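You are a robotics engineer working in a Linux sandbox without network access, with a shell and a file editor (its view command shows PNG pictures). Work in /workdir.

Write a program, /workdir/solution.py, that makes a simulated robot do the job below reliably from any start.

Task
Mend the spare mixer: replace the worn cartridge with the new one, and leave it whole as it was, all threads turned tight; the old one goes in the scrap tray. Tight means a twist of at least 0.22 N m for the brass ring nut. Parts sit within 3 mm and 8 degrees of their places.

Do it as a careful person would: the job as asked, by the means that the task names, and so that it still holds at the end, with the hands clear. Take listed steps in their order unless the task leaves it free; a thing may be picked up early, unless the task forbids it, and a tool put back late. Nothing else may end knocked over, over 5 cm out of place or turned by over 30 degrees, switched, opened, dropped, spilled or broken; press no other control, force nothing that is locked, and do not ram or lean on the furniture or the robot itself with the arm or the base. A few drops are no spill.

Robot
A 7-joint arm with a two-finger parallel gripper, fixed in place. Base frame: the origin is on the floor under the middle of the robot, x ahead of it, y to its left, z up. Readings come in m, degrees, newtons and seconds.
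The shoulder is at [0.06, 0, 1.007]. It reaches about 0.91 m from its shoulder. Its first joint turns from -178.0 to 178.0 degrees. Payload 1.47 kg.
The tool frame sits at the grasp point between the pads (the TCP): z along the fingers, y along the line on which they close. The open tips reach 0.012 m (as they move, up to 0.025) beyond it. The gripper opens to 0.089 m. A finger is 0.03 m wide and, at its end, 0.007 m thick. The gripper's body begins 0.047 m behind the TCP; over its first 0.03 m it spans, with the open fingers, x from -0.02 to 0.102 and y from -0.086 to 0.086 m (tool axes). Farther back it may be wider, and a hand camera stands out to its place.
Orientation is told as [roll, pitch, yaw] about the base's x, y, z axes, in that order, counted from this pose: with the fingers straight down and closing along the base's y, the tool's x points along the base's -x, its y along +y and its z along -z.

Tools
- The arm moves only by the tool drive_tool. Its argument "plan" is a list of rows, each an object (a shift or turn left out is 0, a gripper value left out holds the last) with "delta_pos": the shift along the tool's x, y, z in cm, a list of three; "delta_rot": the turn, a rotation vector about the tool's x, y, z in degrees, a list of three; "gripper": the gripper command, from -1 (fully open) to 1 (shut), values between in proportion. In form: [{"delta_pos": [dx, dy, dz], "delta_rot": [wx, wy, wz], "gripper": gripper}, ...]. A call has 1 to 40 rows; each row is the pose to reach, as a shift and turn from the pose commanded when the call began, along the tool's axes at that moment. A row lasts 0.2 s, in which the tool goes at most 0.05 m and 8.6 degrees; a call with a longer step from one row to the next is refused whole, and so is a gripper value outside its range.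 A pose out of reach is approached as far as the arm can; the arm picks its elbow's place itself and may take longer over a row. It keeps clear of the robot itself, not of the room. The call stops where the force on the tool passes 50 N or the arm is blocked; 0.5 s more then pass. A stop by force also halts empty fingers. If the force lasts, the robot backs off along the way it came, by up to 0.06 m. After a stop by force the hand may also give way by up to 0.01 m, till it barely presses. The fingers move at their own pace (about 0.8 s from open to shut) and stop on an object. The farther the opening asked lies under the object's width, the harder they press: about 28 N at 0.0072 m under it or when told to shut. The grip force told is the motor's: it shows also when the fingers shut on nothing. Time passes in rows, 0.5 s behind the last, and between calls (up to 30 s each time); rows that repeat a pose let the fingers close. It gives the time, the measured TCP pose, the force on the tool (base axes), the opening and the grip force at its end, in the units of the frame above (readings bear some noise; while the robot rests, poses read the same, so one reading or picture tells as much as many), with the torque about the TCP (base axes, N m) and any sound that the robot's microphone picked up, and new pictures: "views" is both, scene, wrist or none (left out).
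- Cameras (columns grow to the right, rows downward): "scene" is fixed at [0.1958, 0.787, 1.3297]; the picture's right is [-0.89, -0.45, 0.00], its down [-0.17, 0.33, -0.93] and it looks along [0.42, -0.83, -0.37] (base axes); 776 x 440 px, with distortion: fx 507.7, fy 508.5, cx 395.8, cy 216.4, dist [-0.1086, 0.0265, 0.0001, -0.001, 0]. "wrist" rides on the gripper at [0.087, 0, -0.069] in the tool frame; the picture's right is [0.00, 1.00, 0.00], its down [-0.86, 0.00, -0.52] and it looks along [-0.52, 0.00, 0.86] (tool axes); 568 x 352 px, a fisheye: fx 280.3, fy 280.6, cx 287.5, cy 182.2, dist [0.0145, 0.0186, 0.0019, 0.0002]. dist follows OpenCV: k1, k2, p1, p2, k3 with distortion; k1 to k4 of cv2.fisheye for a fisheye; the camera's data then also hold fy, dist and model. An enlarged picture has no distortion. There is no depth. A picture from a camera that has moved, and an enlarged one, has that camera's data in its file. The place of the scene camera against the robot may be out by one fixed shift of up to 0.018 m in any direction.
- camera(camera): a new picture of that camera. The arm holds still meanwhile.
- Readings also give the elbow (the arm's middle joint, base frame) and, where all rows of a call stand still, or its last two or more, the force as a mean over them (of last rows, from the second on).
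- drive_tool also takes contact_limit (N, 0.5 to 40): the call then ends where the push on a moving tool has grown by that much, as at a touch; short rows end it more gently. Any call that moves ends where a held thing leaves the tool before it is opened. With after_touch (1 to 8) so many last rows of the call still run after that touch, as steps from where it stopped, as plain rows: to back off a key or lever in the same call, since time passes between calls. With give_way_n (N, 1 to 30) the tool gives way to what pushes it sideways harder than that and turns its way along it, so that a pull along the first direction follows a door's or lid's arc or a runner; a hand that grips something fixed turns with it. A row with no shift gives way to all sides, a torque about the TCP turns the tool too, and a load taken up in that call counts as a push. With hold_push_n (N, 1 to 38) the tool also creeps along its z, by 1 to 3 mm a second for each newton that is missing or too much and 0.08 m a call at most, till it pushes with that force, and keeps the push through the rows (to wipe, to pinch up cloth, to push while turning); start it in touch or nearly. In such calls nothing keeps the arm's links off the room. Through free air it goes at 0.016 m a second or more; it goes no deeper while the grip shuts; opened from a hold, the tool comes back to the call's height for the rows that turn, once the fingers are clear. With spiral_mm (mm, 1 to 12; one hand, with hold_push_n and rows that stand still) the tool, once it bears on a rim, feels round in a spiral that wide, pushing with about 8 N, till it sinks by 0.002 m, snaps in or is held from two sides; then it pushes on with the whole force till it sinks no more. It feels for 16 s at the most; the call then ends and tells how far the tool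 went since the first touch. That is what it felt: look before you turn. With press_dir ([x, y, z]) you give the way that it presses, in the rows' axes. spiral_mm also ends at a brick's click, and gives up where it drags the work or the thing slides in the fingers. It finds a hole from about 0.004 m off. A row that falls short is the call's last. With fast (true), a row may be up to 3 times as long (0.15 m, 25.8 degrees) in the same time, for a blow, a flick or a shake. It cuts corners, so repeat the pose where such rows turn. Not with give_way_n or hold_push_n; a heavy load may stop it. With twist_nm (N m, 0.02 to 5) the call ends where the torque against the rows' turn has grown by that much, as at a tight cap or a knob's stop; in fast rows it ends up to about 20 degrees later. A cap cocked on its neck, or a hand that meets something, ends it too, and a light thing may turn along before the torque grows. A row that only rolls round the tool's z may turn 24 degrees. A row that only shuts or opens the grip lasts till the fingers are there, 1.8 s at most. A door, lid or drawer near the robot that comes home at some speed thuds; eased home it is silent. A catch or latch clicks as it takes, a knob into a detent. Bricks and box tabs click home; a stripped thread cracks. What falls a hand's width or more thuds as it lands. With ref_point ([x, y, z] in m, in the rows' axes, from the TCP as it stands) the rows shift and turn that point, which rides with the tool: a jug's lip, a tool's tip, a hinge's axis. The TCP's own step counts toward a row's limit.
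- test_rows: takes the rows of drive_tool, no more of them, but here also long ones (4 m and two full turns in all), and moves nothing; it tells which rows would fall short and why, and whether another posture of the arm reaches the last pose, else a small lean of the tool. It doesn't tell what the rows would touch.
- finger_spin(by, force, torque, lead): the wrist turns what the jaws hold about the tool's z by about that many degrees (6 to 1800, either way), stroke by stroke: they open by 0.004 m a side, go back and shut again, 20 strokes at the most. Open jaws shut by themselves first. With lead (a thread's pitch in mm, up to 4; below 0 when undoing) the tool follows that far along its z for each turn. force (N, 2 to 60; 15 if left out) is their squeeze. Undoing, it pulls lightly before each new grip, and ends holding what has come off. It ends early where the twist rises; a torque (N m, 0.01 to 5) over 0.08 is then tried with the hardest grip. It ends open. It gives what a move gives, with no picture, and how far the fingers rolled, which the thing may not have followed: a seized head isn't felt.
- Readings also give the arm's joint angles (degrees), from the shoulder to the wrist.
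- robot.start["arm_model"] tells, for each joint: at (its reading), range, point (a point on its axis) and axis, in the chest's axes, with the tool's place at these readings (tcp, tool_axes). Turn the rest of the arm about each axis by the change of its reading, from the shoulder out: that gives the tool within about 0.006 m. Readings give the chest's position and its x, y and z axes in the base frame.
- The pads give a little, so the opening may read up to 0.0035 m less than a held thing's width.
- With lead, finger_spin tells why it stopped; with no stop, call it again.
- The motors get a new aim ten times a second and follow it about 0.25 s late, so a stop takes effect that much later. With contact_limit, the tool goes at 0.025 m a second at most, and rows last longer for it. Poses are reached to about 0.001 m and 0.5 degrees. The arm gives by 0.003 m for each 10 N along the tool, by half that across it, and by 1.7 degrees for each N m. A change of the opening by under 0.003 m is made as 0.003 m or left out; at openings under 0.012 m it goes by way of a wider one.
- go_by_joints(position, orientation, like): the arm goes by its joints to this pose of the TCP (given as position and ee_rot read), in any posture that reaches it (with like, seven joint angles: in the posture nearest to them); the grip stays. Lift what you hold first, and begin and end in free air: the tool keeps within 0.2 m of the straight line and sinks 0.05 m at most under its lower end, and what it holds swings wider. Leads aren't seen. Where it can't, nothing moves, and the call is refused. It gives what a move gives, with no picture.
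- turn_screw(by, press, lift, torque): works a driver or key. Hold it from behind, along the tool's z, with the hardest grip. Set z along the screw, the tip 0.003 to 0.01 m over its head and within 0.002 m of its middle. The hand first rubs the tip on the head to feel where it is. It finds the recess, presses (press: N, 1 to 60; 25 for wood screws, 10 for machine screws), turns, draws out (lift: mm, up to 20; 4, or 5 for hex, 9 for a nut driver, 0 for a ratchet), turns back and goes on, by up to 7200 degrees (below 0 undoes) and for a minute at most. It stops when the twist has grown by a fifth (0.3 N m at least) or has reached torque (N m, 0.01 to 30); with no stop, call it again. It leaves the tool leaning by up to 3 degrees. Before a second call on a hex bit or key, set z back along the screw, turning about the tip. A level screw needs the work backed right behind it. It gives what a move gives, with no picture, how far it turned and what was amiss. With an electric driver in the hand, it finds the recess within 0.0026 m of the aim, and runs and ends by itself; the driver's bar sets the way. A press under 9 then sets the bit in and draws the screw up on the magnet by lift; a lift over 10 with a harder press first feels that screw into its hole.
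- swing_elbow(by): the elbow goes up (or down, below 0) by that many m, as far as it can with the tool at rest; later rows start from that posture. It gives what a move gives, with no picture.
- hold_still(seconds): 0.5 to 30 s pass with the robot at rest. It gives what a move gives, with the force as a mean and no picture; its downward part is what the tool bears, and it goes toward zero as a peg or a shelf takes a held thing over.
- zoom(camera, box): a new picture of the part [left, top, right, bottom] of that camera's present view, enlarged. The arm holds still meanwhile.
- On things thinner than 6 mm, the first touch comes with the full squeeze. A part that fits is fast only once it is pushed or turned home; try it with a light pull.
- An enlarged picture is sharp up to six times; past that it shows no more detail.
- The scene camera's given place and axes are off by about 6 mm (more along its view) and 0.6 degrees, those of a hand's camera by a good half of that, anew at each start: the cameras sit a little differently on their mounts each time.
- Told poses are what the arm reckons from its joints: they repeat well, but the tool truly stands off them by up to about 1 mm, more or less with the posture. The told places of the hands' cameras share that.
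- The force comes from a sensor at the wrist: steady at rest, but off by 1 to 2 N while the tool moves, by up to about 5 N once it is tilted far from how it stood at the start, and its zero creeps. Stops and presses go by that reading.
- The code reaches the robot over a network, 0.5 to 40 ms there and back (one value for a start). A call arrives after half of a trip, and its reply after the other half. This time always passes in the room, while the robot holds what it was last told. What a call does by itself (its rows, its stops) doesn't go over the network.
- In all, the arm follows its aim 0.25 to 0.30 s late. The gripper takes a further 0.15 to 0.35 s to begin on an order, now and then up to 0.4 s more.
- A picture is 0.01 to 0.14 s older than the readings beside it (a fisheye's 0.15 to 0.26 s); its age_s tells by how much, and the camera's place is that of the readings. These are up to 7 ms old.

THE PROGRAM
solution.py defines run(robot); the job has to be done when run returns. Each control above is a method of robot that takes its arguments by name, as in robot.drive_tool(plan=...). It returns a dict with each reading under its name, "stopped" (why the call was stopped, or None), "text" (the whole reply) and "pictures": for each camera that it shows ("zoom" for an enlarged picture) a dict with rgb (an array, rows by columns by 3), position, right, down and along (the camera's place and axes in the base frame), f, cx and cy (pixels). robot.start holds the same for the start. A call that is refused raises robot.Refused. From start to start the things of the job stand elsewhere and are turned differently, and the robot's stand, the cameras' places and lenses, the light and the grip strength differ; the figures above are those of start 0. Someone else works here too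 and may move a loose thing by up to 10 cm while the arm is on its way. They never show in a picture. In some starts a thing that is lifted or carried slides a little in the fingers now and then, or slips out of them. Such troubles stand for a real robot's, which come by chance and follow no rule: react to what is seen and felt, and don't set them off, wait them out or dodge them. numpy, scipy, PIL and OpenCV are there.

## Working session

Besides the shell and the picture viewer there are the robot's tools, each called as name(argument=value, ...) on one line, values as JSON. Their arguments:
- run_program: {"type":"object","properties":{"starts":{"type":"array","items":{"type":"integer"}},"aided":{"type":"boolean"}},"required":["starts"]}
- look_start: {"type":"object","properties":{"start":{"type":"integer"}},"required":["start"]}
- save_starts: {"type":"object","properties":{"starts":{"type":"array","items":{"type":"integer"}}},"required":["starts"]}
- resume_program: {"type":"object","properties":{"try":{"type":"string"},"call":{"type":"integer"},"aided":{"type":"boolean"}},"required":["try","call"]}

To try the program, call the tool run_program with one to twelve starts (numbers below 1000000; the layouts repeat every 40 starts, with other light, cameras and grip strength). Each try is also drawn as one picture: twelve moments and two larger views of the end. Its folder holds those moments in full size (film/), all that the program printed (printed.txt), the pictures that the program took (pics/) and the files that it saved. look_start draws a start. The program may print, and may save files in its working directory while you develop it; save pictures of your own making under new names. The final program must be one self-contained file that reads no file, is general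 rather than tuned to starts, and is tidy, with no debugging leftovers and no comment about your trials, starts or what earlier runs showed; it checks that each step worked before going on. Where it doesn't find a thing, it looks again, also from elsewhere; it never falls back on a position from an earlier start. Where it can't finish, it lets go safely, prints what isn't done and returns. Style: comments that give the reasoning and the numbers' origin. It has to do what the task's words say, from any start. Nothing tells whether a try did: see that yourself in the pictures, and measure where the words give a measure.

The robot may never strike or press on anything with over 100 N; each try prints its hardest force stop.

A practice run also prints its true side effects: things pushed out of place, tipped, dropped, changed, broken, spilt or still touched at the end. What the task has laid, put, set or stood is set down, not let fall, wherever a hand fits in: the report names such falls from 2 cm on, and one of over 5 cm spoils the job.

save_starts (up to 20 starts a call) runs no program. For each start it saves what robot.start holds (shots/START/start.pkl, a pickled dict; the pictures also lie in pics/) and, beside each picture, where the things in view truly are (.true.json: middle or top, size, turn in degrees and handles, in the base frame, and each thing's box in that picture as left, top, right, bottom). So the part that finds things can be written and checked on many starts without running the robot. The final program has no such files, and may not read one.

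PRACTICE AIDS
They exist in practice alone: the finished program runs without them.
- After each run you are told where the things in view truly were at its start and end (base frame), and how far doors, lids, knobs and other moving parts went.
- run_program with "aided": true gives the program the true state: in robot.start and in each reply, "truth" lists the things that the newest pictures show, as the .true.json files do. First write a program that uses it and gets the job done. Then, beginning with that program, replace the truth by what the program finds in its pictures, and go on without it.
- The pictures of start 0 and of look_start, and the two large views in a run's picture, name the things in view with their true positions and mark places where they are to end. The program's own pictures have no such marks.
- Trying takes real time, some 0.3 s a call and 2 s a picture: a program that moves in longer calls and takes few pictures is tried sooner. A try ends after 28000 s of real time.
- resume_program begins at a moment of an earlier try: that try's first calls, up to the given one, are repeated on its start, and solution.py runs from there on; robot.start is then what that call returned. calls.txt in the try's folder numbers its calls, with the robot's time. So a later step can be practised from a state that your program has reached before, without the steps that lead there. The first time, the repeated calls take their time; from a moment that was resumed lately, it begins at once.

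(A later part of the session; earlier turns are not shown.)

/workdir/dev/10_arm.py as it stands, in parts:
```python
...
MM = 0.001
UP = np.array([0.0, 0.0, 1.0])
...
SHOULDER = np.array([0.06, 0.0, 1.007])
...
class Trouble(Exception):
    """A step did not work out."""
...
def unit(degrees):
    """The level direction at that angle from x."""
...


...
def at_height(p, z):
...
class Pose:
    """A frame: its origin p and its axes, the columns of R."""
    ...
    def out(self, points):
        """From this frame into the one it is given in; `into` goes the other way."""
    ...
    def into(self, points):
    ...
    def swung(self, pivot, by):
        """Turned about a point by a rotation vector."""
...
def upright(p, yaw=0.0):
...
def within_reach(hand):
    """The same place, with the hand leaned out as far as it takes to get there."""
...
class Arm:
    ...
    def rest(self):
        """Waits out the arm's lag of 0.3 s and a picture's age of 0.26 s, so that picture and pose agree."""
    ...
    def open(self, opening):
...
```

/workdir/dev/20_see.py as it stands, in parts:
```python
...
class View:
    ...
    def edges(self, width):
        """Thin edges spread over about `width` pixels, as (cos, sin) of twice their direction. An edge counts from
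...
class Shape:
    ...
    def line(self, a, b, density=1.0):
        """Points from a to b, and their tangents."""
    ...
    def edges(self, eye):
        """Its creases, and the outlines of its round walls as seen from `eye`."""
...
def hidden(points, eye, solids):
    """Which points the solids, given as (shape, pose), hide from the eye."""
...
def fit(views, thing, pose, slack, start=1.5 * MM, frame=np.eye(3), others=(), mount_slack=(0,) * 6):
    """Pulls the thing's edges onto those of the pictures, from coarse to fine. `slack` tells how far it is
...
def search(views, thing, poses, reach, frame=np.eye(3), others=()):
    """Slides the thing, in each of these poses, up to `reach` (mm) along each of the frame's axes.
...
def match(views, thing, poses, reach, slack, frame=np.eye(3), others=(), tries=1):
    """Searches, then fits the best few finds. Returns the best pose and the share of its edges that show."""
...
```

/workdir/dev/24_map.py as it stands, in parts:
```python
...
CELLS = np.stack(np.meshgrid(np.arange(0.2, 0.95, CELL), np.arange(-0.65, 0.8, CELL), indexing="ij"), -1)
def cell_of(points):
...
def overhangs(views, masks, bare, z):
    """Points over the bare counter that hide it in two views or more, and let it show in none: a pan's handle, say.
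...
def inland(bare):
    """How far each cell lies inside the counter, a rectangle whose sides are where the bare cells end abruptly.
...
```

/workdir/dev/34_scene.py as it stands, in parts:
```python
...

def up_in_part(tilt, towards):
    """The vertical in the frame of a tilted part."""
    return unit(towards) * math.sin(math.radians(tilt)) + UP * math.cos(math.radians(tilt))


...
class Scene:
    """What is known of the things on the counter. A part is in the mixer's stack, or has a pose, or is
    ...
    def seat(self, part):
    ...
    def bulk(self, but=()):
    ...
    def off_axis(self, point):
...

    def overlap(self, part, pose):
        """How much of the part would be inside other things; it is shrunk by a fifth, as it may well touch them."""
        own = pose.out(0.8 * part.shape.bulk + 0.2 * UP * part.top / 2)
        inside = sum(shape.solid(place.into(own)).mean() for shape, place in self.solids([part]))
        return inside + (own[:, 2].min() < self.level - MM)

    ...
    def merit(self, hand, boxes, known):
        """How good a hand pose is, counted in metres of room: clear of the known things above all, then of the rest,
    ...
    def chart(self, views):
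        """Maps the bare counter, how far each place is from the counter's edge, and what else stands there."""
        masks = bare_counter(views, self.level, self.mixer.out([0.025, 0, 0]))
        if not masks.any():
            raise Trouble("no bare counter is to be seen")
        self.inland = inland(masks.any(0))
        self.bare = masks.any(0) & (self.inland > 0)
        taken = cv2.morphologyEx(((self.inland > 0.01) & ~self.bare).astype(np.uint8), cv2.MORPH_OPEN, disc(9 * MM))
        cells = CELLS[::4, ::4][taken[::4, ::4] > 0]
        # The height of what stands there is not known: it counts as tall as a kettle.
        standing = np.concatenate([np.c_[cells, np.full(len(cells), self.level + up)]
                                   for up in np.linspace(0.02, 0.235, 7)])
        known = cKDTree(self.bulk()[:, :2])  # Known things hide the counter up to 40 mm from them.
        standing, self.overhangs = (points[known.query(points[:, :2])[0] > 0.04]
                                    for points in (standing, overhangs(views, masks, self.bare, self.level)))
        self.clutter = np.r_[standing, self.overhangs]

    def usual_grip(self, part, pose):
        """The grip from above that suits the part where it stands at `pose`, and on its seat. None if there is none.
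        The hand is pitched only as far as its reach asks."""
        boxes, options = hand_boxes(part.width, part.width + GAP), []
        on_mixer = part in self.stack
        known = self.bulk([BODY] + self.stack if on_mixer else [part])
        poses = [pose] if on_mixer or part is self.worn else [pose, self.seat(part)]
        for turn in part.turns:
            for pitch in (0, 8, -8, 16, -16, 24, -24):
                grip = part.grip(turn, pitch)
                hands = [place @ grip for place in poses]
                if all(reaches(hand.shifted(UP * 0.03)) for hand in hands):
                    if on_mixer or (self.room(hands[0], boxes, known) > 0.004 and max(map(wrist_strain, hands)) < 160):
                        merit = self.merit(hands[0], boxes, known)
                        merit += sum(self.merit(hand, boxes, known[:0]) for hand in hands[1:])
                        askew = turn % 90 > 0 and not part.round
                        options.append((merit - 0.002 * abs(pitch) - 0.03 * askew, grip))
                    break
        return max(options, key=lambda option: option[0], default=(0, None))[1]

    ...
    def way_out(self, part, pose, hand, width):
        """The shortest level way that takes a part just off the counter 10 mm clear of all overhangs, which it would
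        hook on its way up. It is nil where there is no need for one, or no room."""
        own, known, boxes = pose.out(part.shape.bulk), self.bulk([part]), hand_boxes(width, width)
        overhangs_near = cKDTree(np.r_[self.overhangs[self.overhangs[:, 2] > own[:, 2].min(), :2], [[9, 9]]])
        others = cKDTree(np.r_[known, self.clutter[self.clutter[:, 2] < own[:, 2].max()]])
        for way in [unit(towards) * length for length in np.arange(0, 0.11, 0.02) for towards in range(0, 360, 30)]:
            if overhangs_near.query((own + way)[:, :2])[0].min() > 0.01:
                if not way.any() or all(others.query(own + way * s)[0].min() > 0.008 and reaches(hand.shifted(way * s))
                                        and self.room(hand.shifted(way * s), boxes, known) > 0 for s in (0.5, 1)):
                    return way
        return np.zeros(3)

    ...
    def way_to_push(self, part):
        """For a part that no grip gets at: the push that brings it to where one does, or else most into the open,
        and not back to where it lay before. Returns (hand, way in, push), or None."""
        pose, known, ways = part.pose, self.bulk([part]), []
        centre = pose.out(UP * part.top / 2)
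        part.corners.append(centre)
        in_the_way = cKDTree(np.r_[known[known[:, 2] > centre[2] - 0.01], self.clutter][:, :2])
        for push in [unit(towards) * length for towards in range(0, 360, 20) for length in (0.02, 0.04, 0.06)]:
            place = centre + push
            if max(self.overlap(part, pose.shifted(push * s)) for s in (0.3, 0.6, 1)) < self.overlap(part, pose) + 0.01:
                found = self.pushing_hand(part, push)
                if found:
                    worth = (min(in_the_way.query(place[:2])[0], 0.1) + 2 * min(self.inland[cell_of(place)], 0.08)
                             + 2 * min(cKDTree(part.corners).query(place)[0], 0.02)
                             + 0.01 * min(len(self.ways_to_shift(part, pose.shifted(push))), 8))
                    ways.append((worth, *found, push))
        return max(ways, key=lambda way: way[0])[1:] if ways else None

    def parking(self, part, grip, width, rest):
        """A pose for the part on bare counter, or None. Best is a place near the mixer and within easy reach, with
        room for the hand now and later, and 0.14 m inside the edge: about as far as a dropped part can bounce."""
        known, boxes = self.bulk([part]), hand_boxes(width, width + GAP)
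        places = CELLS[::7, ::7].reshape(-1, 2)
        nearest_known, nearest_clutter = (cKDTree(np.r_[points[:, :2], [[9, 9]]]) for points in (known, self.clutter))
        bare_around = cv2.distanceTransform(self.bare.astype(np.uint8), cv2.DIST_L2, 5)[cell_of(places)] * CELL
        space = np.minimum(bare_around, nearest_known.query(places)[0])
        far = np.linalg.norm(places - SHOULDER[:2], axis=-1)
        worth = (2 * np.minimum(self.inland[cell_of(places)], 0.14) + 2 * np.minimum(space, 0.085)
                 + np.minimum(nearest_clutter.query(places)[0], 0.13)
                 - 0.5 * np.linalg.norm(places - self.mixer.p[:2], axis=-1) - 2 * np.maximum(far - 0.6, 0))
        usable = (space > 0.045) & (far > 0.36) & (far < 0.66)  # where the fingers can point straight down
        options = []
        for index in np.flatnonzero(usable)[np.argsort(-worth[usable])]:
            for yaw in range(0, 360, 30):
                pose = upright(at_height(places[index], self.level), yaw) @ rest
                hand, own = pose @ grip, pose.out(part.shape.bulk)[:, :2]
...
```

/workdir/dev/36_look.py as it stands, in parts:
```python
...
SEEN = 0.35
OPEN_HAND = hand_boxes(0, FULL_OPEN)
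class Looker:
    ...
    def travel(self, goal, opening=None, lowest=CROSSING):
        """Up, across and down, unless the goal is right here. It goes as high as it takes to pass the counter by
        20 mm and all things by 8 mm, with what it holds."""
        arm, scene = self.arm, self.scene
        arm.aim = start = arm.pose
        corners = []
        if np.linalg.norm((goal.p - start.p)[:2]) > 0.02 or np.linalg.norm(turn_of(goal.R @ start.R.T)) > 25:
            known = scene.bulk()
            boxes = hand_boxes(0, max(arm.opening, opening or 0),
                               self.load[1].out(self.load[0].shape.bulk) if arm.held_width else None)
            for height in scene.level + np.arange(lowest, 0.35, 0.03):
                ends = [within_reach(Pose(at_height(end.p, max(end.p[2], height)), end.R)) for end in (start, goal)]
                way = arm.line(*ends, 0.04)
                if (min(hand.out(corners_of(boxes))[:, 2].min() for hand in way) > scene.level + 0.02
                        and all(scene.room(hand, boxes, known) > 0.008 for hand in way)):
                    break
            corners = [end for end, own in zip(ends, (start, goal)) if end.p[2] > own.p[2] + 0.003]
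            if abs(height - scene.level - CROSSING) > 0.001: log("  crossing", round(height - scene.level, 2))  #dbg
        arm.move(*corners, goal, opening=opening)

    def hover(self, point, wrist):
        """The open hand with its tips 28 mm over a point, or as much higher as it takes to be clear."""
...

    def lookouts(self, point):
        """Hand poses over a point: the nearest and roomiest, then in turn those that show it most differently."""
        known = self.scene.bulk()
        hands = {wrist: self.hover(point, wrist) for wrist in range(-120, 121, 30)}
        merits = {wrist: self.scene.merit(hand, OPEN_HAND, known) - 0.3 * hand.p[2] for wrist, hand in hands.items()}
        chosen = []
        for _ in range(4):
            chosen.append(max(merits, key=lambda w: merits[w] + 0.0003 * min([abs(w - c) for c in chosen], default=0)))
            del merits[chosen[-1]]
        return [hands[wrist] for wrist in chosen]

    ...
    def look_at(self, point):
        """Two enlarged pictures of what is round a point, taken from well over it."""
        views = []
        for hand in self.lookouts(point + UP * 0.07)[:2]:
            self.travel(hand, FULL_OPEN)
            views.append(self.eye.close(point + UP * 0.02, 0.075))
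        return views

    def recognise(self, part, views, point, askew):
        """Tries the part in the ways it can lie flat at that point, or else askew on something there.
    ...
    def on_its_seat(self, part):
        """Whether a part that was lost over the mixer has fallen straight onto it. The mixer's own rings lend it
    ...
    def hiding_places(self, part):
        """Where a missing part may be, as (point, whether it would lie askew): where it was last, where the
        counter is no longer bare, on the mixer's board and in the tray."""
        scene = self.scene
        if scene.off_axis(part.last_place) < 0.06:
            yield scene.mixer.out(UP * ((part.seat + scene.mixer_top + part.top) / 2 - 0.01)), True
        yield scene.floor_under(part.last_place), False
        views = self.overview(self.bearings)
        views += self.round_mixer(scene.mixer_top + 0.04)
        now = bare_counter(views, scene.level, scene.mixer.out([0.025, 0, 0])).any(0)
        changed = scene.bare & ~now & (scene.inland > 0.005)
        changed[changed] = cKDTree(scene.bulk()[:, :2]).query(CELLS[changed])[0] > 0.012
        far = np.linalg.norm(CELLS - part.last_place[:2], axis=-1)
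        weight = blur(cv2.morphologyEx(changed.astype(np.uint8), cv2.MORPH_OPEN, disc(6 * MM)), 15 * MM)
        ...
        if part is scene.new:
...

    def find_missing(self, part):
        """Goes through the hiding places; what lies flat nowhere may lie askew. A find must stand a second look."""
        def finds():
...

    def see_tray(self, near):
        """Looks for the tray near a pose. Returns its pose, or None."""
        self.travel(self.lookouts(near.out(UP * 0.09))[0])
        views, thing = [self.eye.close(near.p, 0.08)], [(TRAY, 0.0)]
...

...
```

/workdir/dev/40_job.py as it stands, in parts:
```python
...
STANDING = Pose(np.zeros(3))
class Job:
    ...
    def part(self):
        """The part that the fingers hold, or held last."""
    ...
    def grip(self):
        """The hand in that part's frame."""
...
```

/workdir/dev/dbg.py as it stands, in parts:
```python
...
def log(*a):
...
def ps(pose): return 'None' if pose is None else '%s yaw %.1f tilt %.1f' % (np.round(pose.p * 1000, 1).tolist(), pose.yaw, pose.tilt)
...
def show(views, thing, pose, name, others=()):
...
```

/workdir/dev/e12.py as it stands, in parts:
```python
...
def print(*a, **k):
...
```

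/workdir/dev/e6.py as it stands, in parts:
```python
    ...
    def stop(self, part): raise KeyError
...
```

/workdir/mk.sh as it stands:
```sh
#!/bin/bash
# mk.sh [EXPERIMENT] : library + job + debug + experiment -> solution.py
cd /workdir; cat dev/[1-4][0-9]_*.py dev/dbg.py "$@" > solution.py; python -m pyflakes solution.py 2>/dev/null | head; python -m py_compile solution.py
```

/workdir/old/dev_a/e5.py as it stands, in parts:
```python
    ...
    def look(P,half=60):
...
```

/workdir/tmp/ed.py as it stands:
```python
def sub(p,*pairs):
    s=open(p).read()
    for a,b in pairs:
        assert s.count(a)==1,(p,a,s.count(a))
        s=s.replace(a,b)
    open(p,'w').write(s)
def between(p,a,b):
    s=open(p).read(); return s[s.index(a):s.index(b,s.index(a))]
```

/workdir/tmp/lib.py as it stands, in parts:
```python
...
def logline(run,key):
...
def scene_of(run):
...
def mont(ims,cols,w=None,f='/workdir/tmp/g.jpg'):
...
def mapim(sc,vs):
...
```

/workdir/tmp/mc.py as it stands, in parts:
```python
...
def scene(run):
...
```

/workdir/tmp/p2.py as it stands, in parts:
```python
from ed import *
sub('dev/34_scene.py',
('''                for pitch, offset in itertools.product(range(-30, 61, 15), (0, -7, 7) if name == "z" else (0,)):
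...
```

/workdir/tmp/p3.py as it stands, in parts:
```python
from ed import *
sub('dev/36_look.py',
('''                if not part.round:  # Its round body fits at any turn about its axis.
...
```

```bash
cd /workdir/runs; python ../tmp/grid.py ../tmp/g.jpg 4 400 $(ls 058_start158/fit_*second0.jpg | sed -n '6p;7p') $(ls 058_start158/fit_*second1.jpg | sed -n '6p;7p') $(ls 058_start154/fit_*second[01].jpg | sed -n '19,20p;23,24p') $(ls 058_start160/fit_*second[01].jpg | sed -n '1,2p')  $(ls 058_start166/fit_*lost[01].jpg | sed -n '1,2p')
```

```text
(no output)
```

View /workdir/tmp/g.jpg

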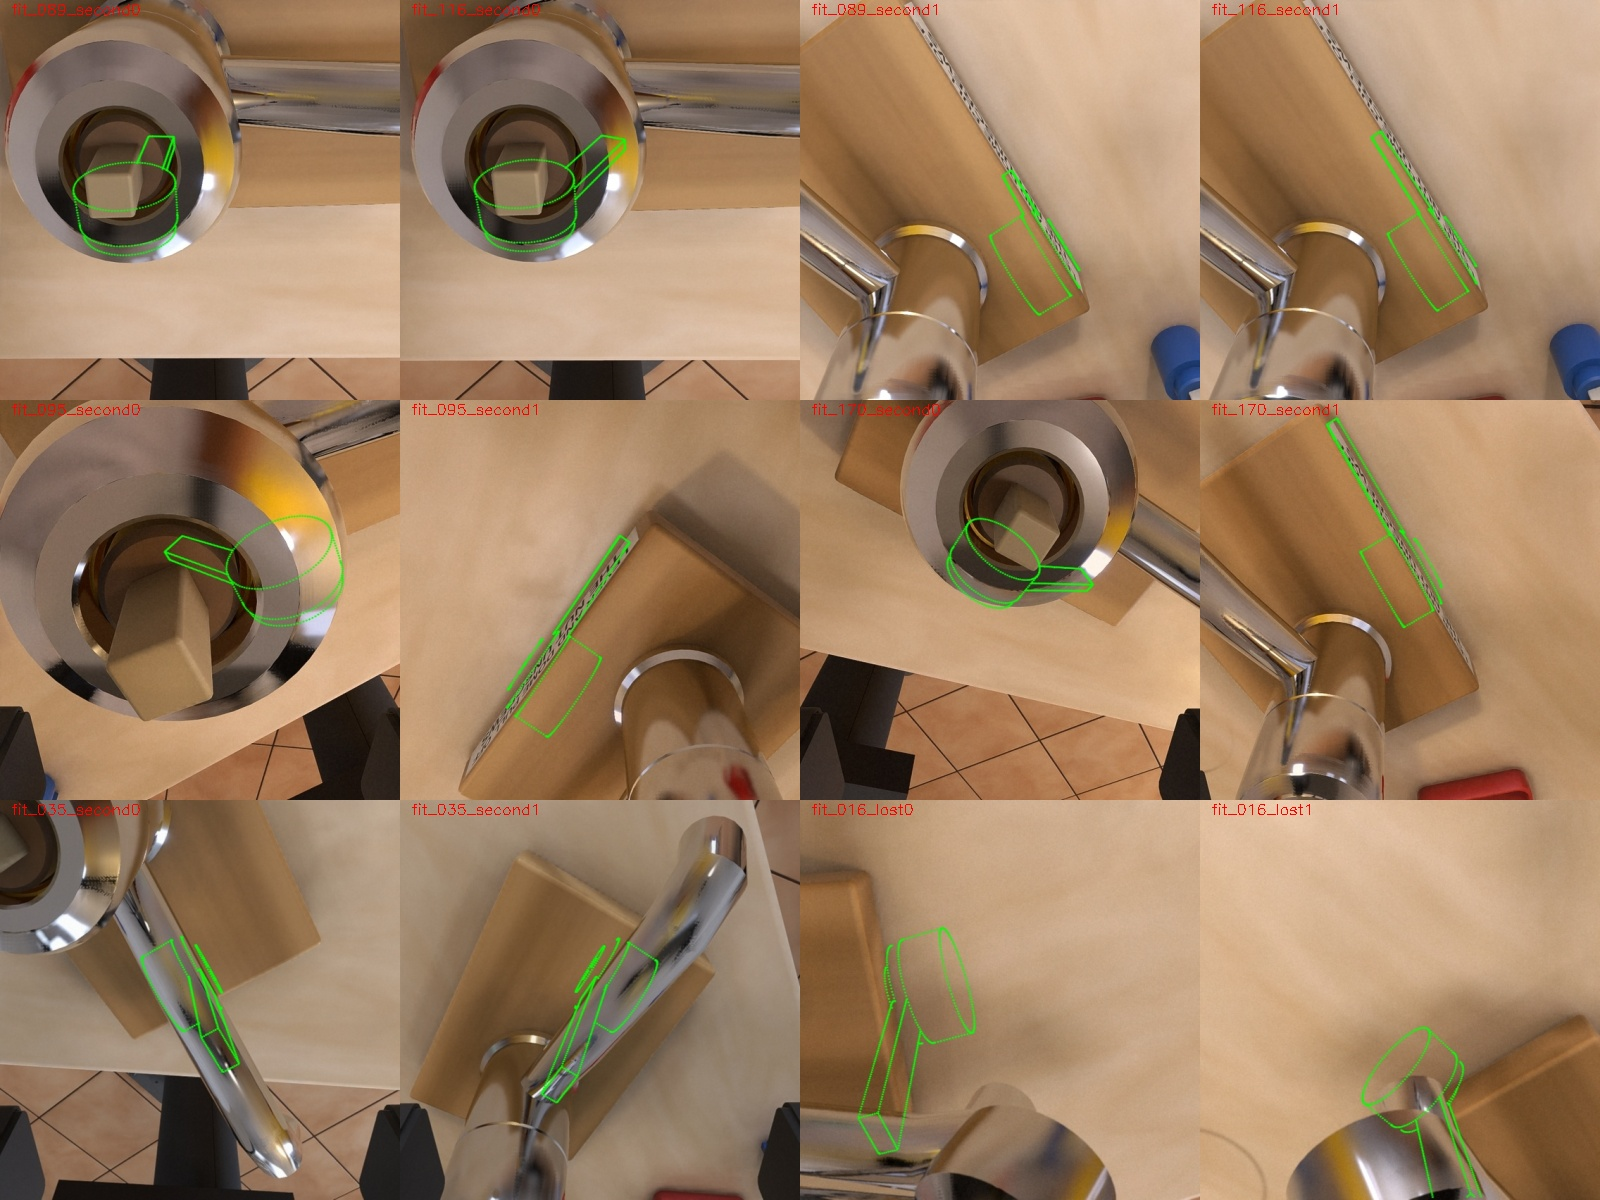

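```bash
cd /workdir; sed -n '140,275p' dev/20_see.py; cat dev/30_eye.py; grep -h "second look" runs/0[345]*_start*/log.txt | awk '{print $NF}' | sort -n | awk '{b=int($1*20)/20; c[b]++} END{for(k in c) print k,c[k]}' | sort -n | tr '\n' ';'
```

```text
        return a + (b - a) * steps, np.tile((b - a) / length, (count, 1))

    @staticmethod
    def within(boxes, points, shrink):
        hit = np.zeros(points.shape[:-1], bool)
        for box in boxes:
            hit |= np.all((points > box[:, 0] + shrink) & (points < box[:, 1] - shrink), axis=-1)
        return hit

    def solid(self, points):
        """Which of the points lie inside it."""
        r = (np.hypot(points[..., 0], points[..., 1]) / self.CELL + 0.5).astype(int)
        z = np.floor(points[..., 2] / self.CELL + 0.5).astype(int)
        rows, columns = self.section.shape
        hit = self.section[np.clip(z, 0, rows - 1), np.minimum(r, columns - 1)] & (z > 0)
        hit |= self.within(self.boxes, points, 0.2 * MM) | self.within(self.plain, points, 0)
        return hit & ~self.within(self.cuts, points, -0.2 * MM)

    def edges(self, eye):
        """Its creases, and the outlines of its round walls as seen from `eye`."""
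        points, tangents = [self.points], [self.tangents]
        for (r0, z0), (r1, z1) in self.walls:
            far = math.hypot(eye[0], eye[1])
            if far > r0:
                for side in (-1, 1):
                    way = unit(heading(eye) + side * math.degrees(math.acos(r0 / far)))
                    line, along = self.line(way * r0 + UP * z0, way * r1 + UP * z1)
                    points.append(line)
                    tangents.append(along)
        return np.concatenate(points), np.concatenate(tangents)


# Where a line of sight is tested: finely near the point, where thin walls hide it.
SIGHT_STEPS = np.concatenate([np.arange(0.5, 6, 0.7), np.arange(6, 50, 1.8), np.arange(50, 150, 4)]) * MM


def hidden(points, eye, solids):
    """Which points the solids, given as (shape, pose), hide from the eye."""
    way = eye - points
    far = np.linalg.norm(way, axis=1, keepdims=True)
    sight = points[:, None] + (way / far)[:, None] * np.minimum(SIGHT_STEPS, far)[..., None]
    blocked = np.zeros(len(points), bool)
    for shape, pose in solids:
        blocked |= shape.solid(pose.into(sight)).any(1)
    return blocked


def visible_edges(view, thing, pose, others=(), most=5000):
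    """The edges of a thing, a list of (shape, height), that the view shows; in the thing's frame."""
    eye = pose.into(view.camera.p)
    parts = [shape.edges(eye - UP * height) for shape, height in thing]
    points = np.concatenate([p + UP * height for (p, _), (_, height) in zip(parts, thing)])
    tangents = np.concatenate([t for _, t in parts])
    world = pose.out(points)
    keep = view.shows(world)
    keep[keep] = np.arange(keep.sum()) % math.ceil((keep.sum() + 1) / most) == 0
    solids = [(shape, pose @ Pose(UP * height)) for shape, height in thing] + list(others)
    keep[keep] = ~hidden(world[keep], view.camera.p, solids)
    return points[keep], tangents[keep]


def image_edges(view, points, tangents):
    """The pixels of edge points, and the edges' normals there."""
    pixels = view.project(points)
    along = view.project(points + 0.2 * MM * tangents) - pixels
    return pixels, along[..., ::-1] * [1, -1] / (np.linalg.norm(along, axis=-1, keepdims=True) + 1e-9)


def fit(views, thing, pose, slack, start=1.5 * MM, frame=np.eye(3), others=(), mount_slack=(0,) * 6):
    """Pulls the thing's edges onto those of the pictures, from coarse to fine. `slack` tells how far it is
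    likely to be off along and about the frame's axes (mm, degrees; 0 holds it fast), `mount_slack` the same
    for the camera on the hand. Returns its pose and the share of its edges that the pictures show."""
    slack = np.array([*slack, *mount_slack], float) * np.tile(np.repeat([MM, math.pi / 180], 3), 2)
    free = slack > 0
    eye, strayed, width = views[0].eye, np.zeros(12), start
    while True:
        seen = [(view, *visible_edges(view, thing, pose, others)) for view in views]
        seen = [s for s in seen if len(s[1]) >= 30]
        if not seen:
            return pose, 0.0
        finest = max(0.12 * MM, min(view.pixel_size(pose.out(points.mean(0))) for view, points, _ in seen))
        for _ in range(6):
            stiffness = np.diag(slack[free] ** -2.0)
            pull = -stiffness @ strayed[free]  # the slack holds it like a spring
            support = []
            for view, points, tangents in seen:
                world = pose.out(points)
                pixels, normals = image_edges(view, world, tangents @ pose.R.T)
                spread = view.edges(width / view.pixel_size(world.mean(0)))[1]
                before, here, after = (np.maximum(view.support(pixels + normals * spread * s, normals, spread), 0)
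                                       for s in (-0.5, 0, 0.5))
                shift = np.stack([((view.project(world + 0.1 * MM * axis) - pixels) * normals).sum(1)
                                  for axis in np.eye(3)], 1) / (0.1 * MM)
                effect = np.hstack([shift @ frame, np.cross(world - pose.p, shift) @ frame, -shift @ view.hand.R,
                                    -np.cross(world - view.camera.p, shift) @ view.hand.R])[:, free]
                trust = 0.1 / spread ** 2 / np.maximum(here, 1)  # some ten neighbouring points err alike
                stiffness = stiffness + effect.T @ (effect * (here * trust)[:, None])
                pull = pull + effect.T @ ((after - before) * spread * trust)
                support.append(np.minimum(here, 1))
            step = np.zeros(12)
            step[free] = 1.4 * np.linalg.solve(stiffness, pull)  # the slope of a blurred crest understates the way
            strayed += step
            pose = Pose(pose.p + frame @ step[:3], turned(np.degrees(frame @ step[3:6])) @ pose.R)
            eye.mount = Pose(eye.mount.p + step[6:9], turned(np.degrees(step[9:])) @ eye.mount.R)
        if width <= finest * 1.2:
            support = np.concatenate(support)
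            return pose, float(support.sum() / (len(support) + 20))  # so a handful of points proves nothing
        width = max(width / 2, finest)


def search(views, thing, poses, reach, frame=np.eye(3), others=()):
    """Slides the thing, in each of these poses, up to `reach` (mm) along each of the frame's axes.
    Returns the best place for each pose as (share of edges found, pose), best first."""
    step = max(max(reach) / (6 if all(reach) else 9), 1.2)
    lines = [np.arange(-round(far / step), round(far / step) + 1) * step * MM for far in reach]
    shifts = np.stack(np.meshgrid(*lines), -1).reshape(-1, 3)
    found = []
    for pose in poses:
        total, count = np.zeros(len(shifts)), 0
        for view in views:
            points, tangents = visible_edges(view, thing, pose, others, most=350)
            if len(points) < 20:
                continue
            world = pose.out(points)
            pixels, normals = image_edges(view, world, tangents @ pose.R.T)
            slopes = np.stack([view.project(world + MM * axis) - pixels for axis in frame.T]) / MM
            width = 0.6 * step * MM / view.pixel_size(world.mean(0))
            total += np.clip(view.support(pixels + np.tensordot(shifts, slopes, 1), normals, width), -1, 1).sum(1)
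            count += len(points)
        if count:
            found.append((total.max() / (count + 20), pose.shifted(frame @ shifts[total.argmax()])))
    return sorted(found, key=lambda f: -f[0])


def match(views, thing, poses, reach, slack, frame=np.eye(3), others=(), tries=1):
    """Searches, then fits the best few finds. Returns the best pose and the share of its edges that show."""


def told_pose(picture):
    axes = np.array([picture["right"], picture["down"], picture["along"]]).T
    return Pose(picture["position"], Rotation.from_matrix(axes).as_matrix())


class Eye:
    """The wrist camera. `mount` is its pose on the hand: at first as told, later as calibrated."""

    def __init__(self, arm):
        self.arm = arm
        picture = arm.robot.start["pictures"]["wrist"]
        self.told_mount = self.mount = arm.pose.inverse() @ told_pose(picture)
        self.doubt = 7 * MM  # twice the stated error of the told place
        self.lens = View(picture, Pose(np.zeros(3)), FULL_OPEN, self)

    def view(self, picture):
        """The camera's axes tell the hand's turn more finely than the readings do."""
        hand = Pose(self.arm.pose.p, told_pose(picture).R @ self.told_mount.R.T)
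        keep(picture, hand, self)  #dbg
        return View(picture, hand, self.arm.opening, self)

    def wide(self, rested=False):
        if not rested:
            self.arm.rest()
        return self.view(self.arm.robot.camera(camera="wrist")["pictures"]["wrist"])

    def close(self, point, radius):
        """An enlarged picture of what lies within `radius` of a point; past six times it would show no more."""
        self.arm.rest()
        point = self.arm.pose.into(point)
        size = np.array(self.lens.rgb.shape[1::-1])
        half = np.clip(radius / np.linalg.norm(point - self.mount.p) * self.lens.focal[0], size[0] / 12, size[1] / 2)
        middle = np.clip(self.lens.project(point), half, size - half)
        box = [int(v) for v in (*(middle - half), *(middle + half))]
        return self.view(self.arm.robot.zoom(camera="wrist", box=box)["pictures"]["zoom"])
0 2;0.05 4;0.1 2;0.15 11;0.2 9;0.25 12;0.3 11;0.35 11;0.4 7;0.45 13;0.5 15;0.55 42;0.6 59;0.65 127;0.7 73;0.75 19;0.8 2;
```

```bash
cd /workdir; cat > tmp/p4.py <<'E'
from ed import *
sub('dev/20_see.py',('np.arange(50, 150, 4)]) * MM','np.arange(50, 190, 4)]) * MM'))
sub('dev/34_scene.py',
('''    def overlap(self, part, pose):
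''','''    def by_mixer(self, point):
        """Within 30 mm of its board or its spout, which together span x from -0.06 to 0.17 and y to 0.06."""
        return (abs(self.mixer.into(point)[:2] - [0.055, 0]) < [0.145, 0.09]).all()

    def overlap(self, part, pose):
'''),
('''    def usual_grip(self, part, pose):
''','''    def detour(self, start, goal):
        """The places by way of which to carry a part, beside the board. Should it slip out, it is not to strike the
        spout, which would fling it far, nor to land near the counter's edge or among other things."""
        def risk(vias):
            path = [start, *vias, goal]
            points = np.concatenate([np.linspace(a, b, int(np.linalg.norm((b - a)[:2]) / 0.005) + 1, endpoint=False)
                                     for a, b in zip(path, path[1:])])
            over_spout = (abs(self.mixer.into(points)[:, :2] - [0.12, 0]) < [0.09, 0.045]).all(1)
            cramped = (np.maximum(0.14 - self.inland[cell_of(points)], 0)
                       + np.maximum(0.1 - clutter.query(points[:, :2])[0], 0))
            return (1 + 10 * over_spout + 60 * cramped).sum()

        clutter = seen_from_above(self.clutter)
        ways = [[self.mixer.out([x, y, 0]) for x in xs] for y in (-0.085, 0.085)
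                for xs in ([], [0.02], [0.22], [0.02, 0.22], [0.22, 0.02])]
        return min((vias for vias in ways if all(np.linalg.norm((via - SHOULDER)[:2]) < 0.72 for via in vias)), key=risk)

    def usual_grip(self, part, pose):
'''),
('''def up_in_part(tilt, towards):
''','''def seen_from_above(points):
    """A tree for level distances to the points; one far away keeps it from being empty."""
    return cKDTree(np.r_[points[:, :2], [[9, 9]]])


def up_in_part(tilt, towards):
'''),
('''        known = cKDTree(self.bulk()[:, :2])  # Known''','''        known = seen_from_above(self.bulk())  # Known'''),
('''        overhangs_near = cKDTree(np.r_[self.overhangs[self.overhangs[:, 2] > own[:, 2].min(), :2], [[9, 9]]])
''','''        overhead = seen_from_above(self.overhangs[self.overhangs[:, 2] > own[:, 2].min()])
'''),
('overhangs_near.query','overhead.query'),
('''cKDTree(np.r_[known[known[:, 2] > centre[2] - 0.01], self.clutter][:, :2])''','''seen_from_above(np.r_[known[known[:, 2] > centre[2] - 0.01], self.clutter])'''),
('''(cKDTree(np.r_[points[:, :2], [[9, 9]]]) for points in (known, self.clutter))''','''seen_from_above(known), seen_from_above(self.clutter)'''))
sub('dev/36_look.py',
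('''cKDTree(scene.bulk()[:, :2]).query(CELLS[changed])''','''seen_from_above(scene.bulk()).query(CELLS[changed])'''),
('''            for height in scene.level + np.arange(lowest, 0.35, 0.03):
                ends = [within_reach(Pose(at_height(end.p, max(end.p[2], height)), end.R)) for end in (start, goal)]
                way = arm.line(*ends, 0.04)
''','''            vias, straight = scene.detour(start.p, goal.p) if arm.held_width else [], arm.line(start, goal, 0.02)
            stops = [start, *(Pose(via, min(straight, key=lambda hand: np.linalg.norm((hand.p - via)[:2])).R)
                              for via in vias), goal]
            for height in scene.level + np.arange(lowest, 0.35, 0.03):
                ends = [within_reach(Pose(at_height(stop.p, max(stop.p[2], height)), stop.R)) for stop in stops]
                way = [hand for leg in zip(ends, ends[1:]) for hand in arm.line(*leg, 0.04)]
'''),
('''            corners = [end for end, own in zip(ends, (start, goal)) if end.p[2] > own.p[2] + 0.003]
''','''            corners = [end for end, stop in zip(ends, stops) if end.p[2] > stop.p[2] + 0.003]
            if vias: log("  crossing via", [np.round(scene.mixer.into(v)[:2] / MM).tolist() for v in vias], [round(180 - e.tilt) for e in ends])  #dbg
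'''),
(between('dev/36_look.py','    def lookouts(self, point):','        chosen = []'),
'''    def lookouts(self, point, up=0.0):
        """Hand poses, `up` over a point or higher: first the nearest and roomiest that has a clear sight of what is
        round the point, then in turn those that show it most differently."""
        known, solids = self.scene.bulk(), self.scene.solids()
        around = point + np.array([unit(towards) * 0.02 for towards in range(0, 360, 45)])
        hands = {wrist: self.hover(point + UP * up, wrist) for wrist in range(-120, 121, 30)}
        merits = {wrist: self.scene.merit(hand, OPEN_HAND, known) - 0.3 * hand.p[2]
                  - 0.1 * hidden(around, (hand @ self.eye.mount).p, solids).mean() for wrist, hand in hands.items()}
'''),
('self.lookouts(point + UP * 0.07)[:2]','self.lookouts(point + UP * 0.02, 0.05)[:2]'),
('self.lookouts(near.out(UP * 0.09))[0]','self.lookouts(near.out(UP * 0.025), 0.065)[0]'),
(between('dev/36_look.py','    def find_missing(self, part):','    def see_tray(self, near):'),
'''    def second_look(self, part, pose):
        """Fits a find to new pictures that are aimed right at it. Returns its pose and its share of edges."""
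        views, others = self.look_at(pose.out(part.middle) - UP * 0.02), self.scene.solids([part])
        tilts = [pose.swung(pose.out(UP * part.top / 2), 8 * axis) for axis in (np.zeros(3), *np.eye(3), *-np.eye(3))]
        pose, score = max((fit(views, part.thing, near, (3, 3, 3, 5, 5, 5), others=others) for near in tilts),
                          key=lambda found: found[1])
        if not part.round:  # Its round body fits at any turn, and best at one that would hide the rest.
            spins = [pose @ upright(np.zeros(3), by) for by in range(0, 360, 4)]
            pose = match(views, part.thing, spins, (3, 3, 3), (3, 3, 3, 5, 5, 5), tries=6)[0] or pose
            pose, score = fit(views, part.thing, pose, (3, 3, 3, 5, 5, 5), others=others)
        log("second look", ps(pose), round(score, 2)); show(views, part.thing, pose, "second")  #dbg
        return pose, score

    def find_missing(self, part):
        """Goes through the hiding places; what lies flat nowhere may lie askew. A find must stand a second look.
        The board's label and the streaks on the spout can pass for a part, so a weak find there counts only if
        no better one turns up."""
        def finds():
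            looked = []
            for point, askew in self.hiding_places(part):
                views = self.look_at(point)
                yield self.recognise(part, views, point, askew)
                looked += [] if askew else [(views, point)]
            for views, point in looked:
                yield self.recognise(part, views, point, True)

        if self.scene.off_axis(part.last_place) < 0.025 and self.on_its_seat(part):
            self.scene.stack.append(part)
            return
        best, to_beat = None, SEEN + 0.05
        for pose, score in (self.second_look(part, pose) for pose, score in finds() if score > SEEN):
            if score > to_beat:
                best, to_beat = pose, score
                if score > SEEN + 0.2 or not self.scene.by_mixer(pose.p):
                    break
        if not best:
            raise Trouble("the %s is not to be seen" % part.name)
        part.pose = best

'''))
E
python tmp/p4.py; ./mk.sh; cat > tmp/dt.py <<'E'
from lib import *
ims=[]
for r in sorted(glob.glob('runs/056_start*'))[:12]:
    r=os.path.basename(r); sc,vs=scene_of(r); im=mapim(sc,vs)
    px=lambda p:(int((CELLS.shape[1]-1-cell_of(p[None])[1][0])*2),int((CELLS.shape[0]-1-cell_of(p[None])[0][0])*2))
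    for l in logline(r,'set down')[:4]:
        g=np.array(re.search(r'\[([-\d.]+), ([-\d.]+), ([-\d.]+)\]',l).groups(),float)/1000
        path=[sc.mixer.p,*sc.detour(sc.mixer.p,g),g]
        for a,b in zip(path,path[1:]): cv2.line(im,px(a),px(b),(0,0,255),3)
    ims.append(im[40:420,200:900])
mont(ims,3,520)
E
timeout 500 python tmp/dt.py
```

```text
(no output)
```

View /workdir/tmp/g.jpg

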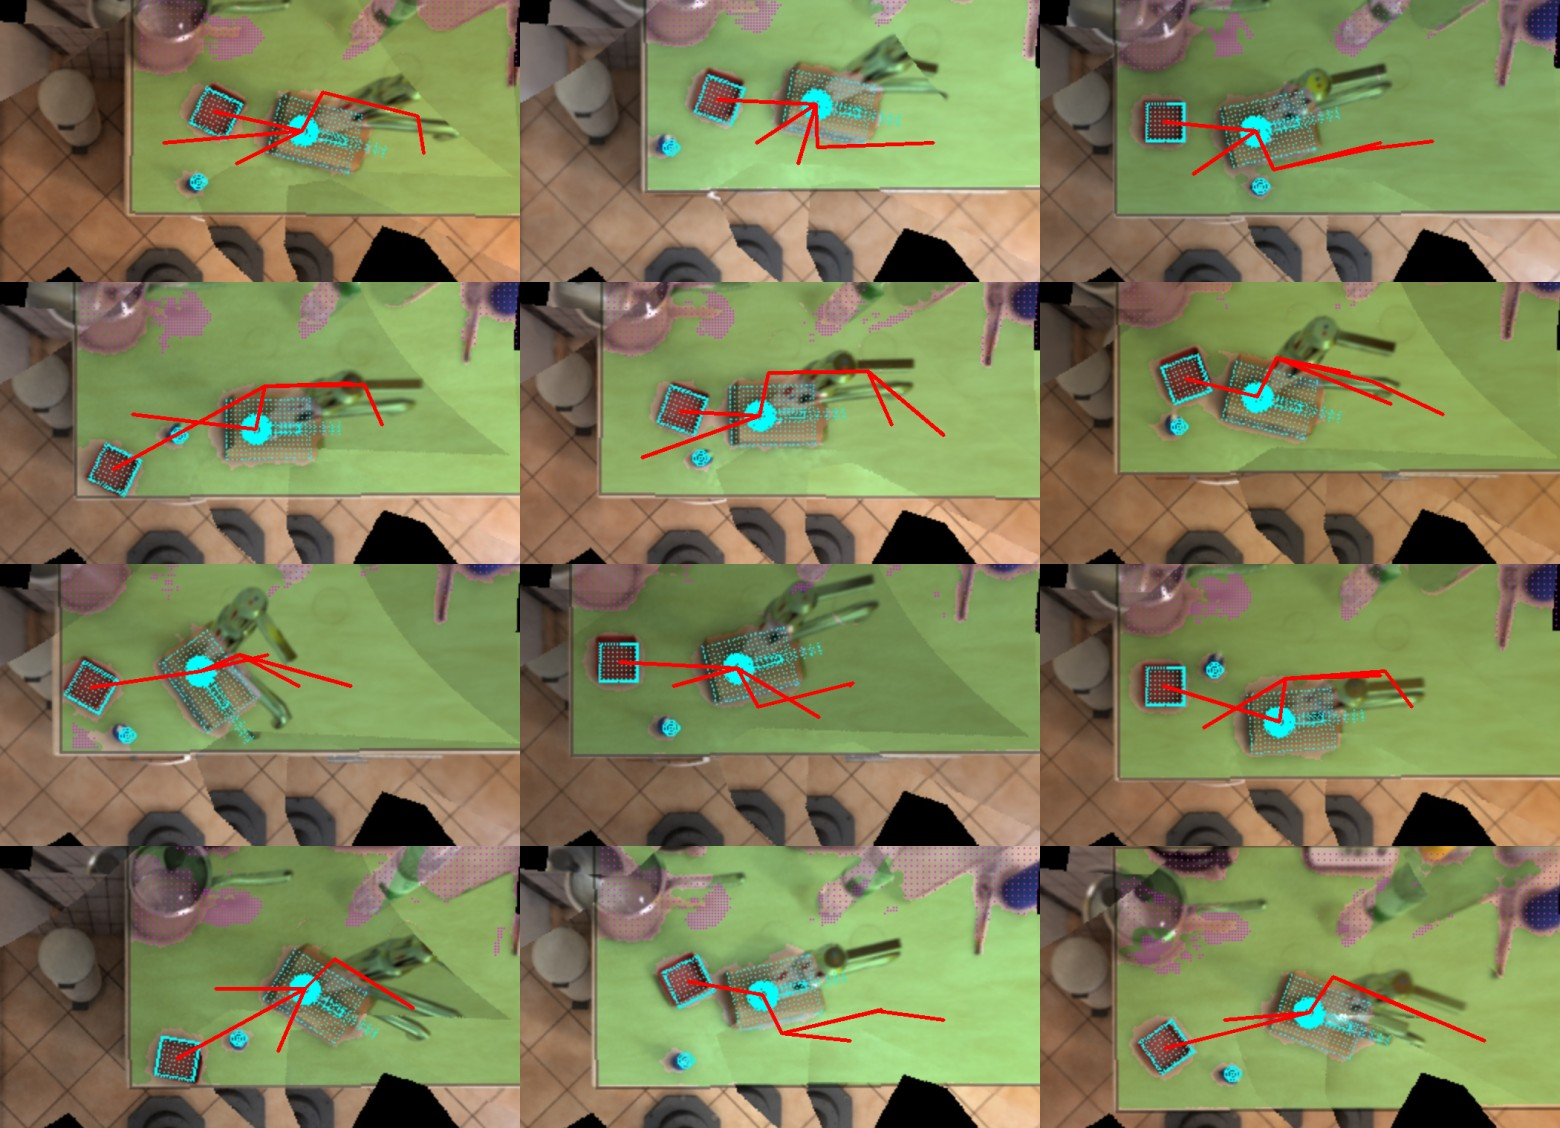

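```bash
cd /workdir; cat > tmp/pk.py <<'E'
from lib import *
import pickle
S.log=lambda *a: None
scs={}
if not os.path.exists('tmp/scs.pkl'):
    for r in sorted(glob.glob('runs/05[0146]_start*')):
        r=os.path.basename(r)
        try: sc,vs=scene_of(r)
        except Exception as e: continue
        lay=int(r.split('start')[1])%40
        if lay in scs: continue
        scs[lay]=dict(level=sc.level,mixer=(sc.mixer.p,sc.mixer.R),new=(sc.new.pose.p,sc.new.pose.R),tray=(sc.tray.p,sc.tray.R),bare=sc.bare,inland=sc.inland.astype(np.float32),clutter=sc.clutter,overhangs=sc.overhangs)
    pickle.dump(scs,open('tmp/scs.pkl','wb'))
scs=pickle.load(open('tmp/scs.pkl','rb'))
def load(d):
    sc=Scene(); sc.level=d['level']; sc.mixer=Pose(*d['mixer']); sc.new.pose=Pose(*d['new']); sc.tray=Pose(*d['tray'])
    sc.bare,sc.inland,sc.clutter,sc.overhangs=d['bare'],d['inland'],d['clutter'],d['overhangs']; return sc
if __name__=='__main__':
  A=[]
  for lay in sorted(scs):
    sc=load(scs[lay]); o=[]
    for p in (sc.lever,sc.dome,sc.nut):
        g=sc.usual_grip(p,sc.seat(p)) if p is not sc.nut else p.grip(0); sc.stack.pop()
        p.pose=sc.parking(p,g,p.width,STANDING)
        o.append([round(float(v)*1000) for v in (sc.inland[cell_of(p.pose.p)],seen_from_above(sc.clutter).query(p.pose.p[:2])[0],seen_from_above(sc.bulk([p])).query(p.pose.p[:2])[0],sc.off_axis(p.pose.p),np.linalg.norm((p.pose.p-SHOULDER)[:2]))])
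    A+=o
    if min(a[0] for a in o)<110: print(lay,o)
  A=np.array(A); print(len(scs)); print(np.percentile(A,[0,5,10,25,50,75,100],axis=0))
E
timeout 560 python tmp/pk.py
```

```text
1 [[138, 207, 87, 229, 605], [138, 186, 66, 135, 611], [72, 257, 68, 191, 528]]
2 [[138, 216, 101, 270, 595], [84, 227, 75, 156, 505], [204, 129, 68, 225, 631]]
3 [[174, 124, 94, 180, 543], [150, 203, 81, 223, 599], [72, 268, 67, 136, 418]]
4 [[144, 166, 65, 155, 541], [120, 146, 85, 218, 606], [78, 236, 55, 151, 476]]
5 [[150, 201, 93, 242, 548], [132, 153, 75, 370, 594], [90, 243, 68, 200, 465]]
8 [[138, 219, 89, 251, 595], [168, 115, 66, 149, 579], [78, 255, 68, 199, 512]]
9 [[144, 221, 92, 237, 613], [84, 237, 62, 145, 480], [210, 137, 63, 179, 644]]
11 [[198, 141, 100, 212, 595], [138, 222, 84, 301, 582], [90, 202, 71, 143, 439]]
12 [[144, 181, 97, 244, 611], [102, 201, 86, 238, 605], [120, 152, 86, 351, 632]]
16 [[192, 129, 77, 174, 587], [126, 235, 90, 211, 595], [84, 239, 67, 153, 520]]
17 [[144, 202, 104, 239, 604], [210, 123, 68, 180, 637], [102, 200, 55, 135, 504]]
18 [[96, 201, 64, 142, 539], [90, 262, 85, 254, 658], [54, 271, 66, 127, 508]]
20 [[138, 177, 70, 181, 585], [90, 264, 74, 194, 613], [96, 220, 55, 137, 539]]
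21 [[138, 208, 84, 230, 617], [78, 250, 59, 143, 539], [90, 190, 88, 401, 658]]
22 [[150, 209, 88, 212, 531], [144, 152, 84, 315, 577], [108, 226, 63, 153, 467]]
23 [[168, 162, 87, 256, 567], [258, 103, 72, 159, 624], [84, 235, 73, 215, 473]]
26 [[138, 216, 103, 230, 635], [102, 197, 64, 145, 497], [96, 204, 73, 320, 650]]
27 [[120, 211, 82, 224, 605], [60, 273, 57, 158, 513], [132, 221, 55, 297, 656]]
28 [[138, 217, 96, 265, 595], [228, 113, 84, 228, 651], [96, 229, 71, 348, 599]]
30 [[150, 185, 82, 245, 578], [258, 103, 71, 131, 563], [90, 246, 64, 187, 489]]
31 [[126, 227, 93, 233, 607], [210, 133, 73, 185, 653], [66, 260, 65, 140, 421]]
33 [[162, 156, 96, 170, 566], [138, 165, 92, 220, 604], [102, 232, 75, 143, 512]]
34 [[102, 213, 54, 149, 497], [126, 222, 80, 249, 629], [66, 141, 66, 281, 565]]
35 [[72, 246, 72, 155, 518], [90, 255, 81, 249, 635], [78, 224, 52, 246, 533]]
36 [[144, 185, 99, 254, 571], [138, 182, 84, 359, 613], [84, 224, 67, 153, 513]]
38 [[144, 194, 98, 267, 595], [126, 169, 86, 374, 629], [78, 205, 75, 251, 539]]
40
[[ 54.   103.    49.   120.   418.  ]
 [ 72.   113.95  55.   135.95 475.85]
 [ 83.4  118.6   57.   141.8  500.6 ]
 [102.   136.5   66.   153.   539.  ]
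 [138.   186.    76.   215.5  592.5 ]
 [175.5  221.    88.25 255.25 611.5 ]
 [264.   273.   104.   457.   658.  ]]
```

```bash
cd /workdir; sed -i 's/worth = (2 \* np.minimum(self.inland\[cell_of(places)\], 0.14)/worth = (4 * np.minimum(self.inland[cell_of(places)], 0.14)/' dev/34_scene.py; ./mk.sh; timeout 560 python tmp/pk.py
```

```text
4 [[144, 166, 65, 155, 541], [120, 146, 85, 218, 606], [78, 236, 55, 151, 476]]
8 [[138, 219, 89, 251, 595], [168, 115, 66, 149, 579], [78, 255, 68, 199, 512]]
18 [[96, 201, 64, 142, 539], [90, 262, 85, 254, 658], [54, 271, 66, 127, 508]]
20 [[138, 177, 70, 181, 585], [114, 247, 83, 207, 642], [96, 220, 55, 137, 539]]
21 [[138, 208, 84, 230, 617], [78, 250, 59, 143, 539], [114, 191, 49, 357, 653]]
22 [[150, 209, 88, 212, 531], [144, 152, 84, 315, 577], [108, 226, 63, 153, 467]]
26 [[138, 216, 103, 230, 635], [102, 197, 64, 145, 497], [120, 200, 45, 295, 653]]
27 [[132, 199, 84, 238, 625], [60, 268, 70, 183, 525], [60, 283, 53, 294, 587]]
31 [[144, 208, 103, 229, 624], [210, 125, 60, 165, 642], [90, 177, 74, 270, 467]]
34 [[144, 193, 99, 267, 658], [102, 213, 54, 149, 497], [66, 141, 66, 281, 565]]
35 [[96, 225, 59, 143, 539], [90, 255, 81, 249, 635], [54, 273, 55, 133, 499]]
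36 [[144, 185, 99, 254, 571], [138, 182, 84, 359, 613], [102, 219, 55, 201, 512]]
38 [[144, 194, 98, 267, 595], [144, 151, 84, 372, 646], [78, 205, 75, 251, 539]]
40
[[ 54.   103.    45.   120.   459.  ]
 [ 78.   113.95  53.95 131.   496.8 ]
 [ 95.4  118.6   55.   138.8  511.8 ]
 [132.   136.5   63.   154.5  556.25]
 [144.   175.    78.5  221.   595.  ]
 [180.   204.25  88.25 267.25 625.  ]
 [264.   283.   104.   457.   658.  ]]
```

```bash
cd /workdir; cp -r dev old/dev_ctx8b
```

```text
(no output)
```

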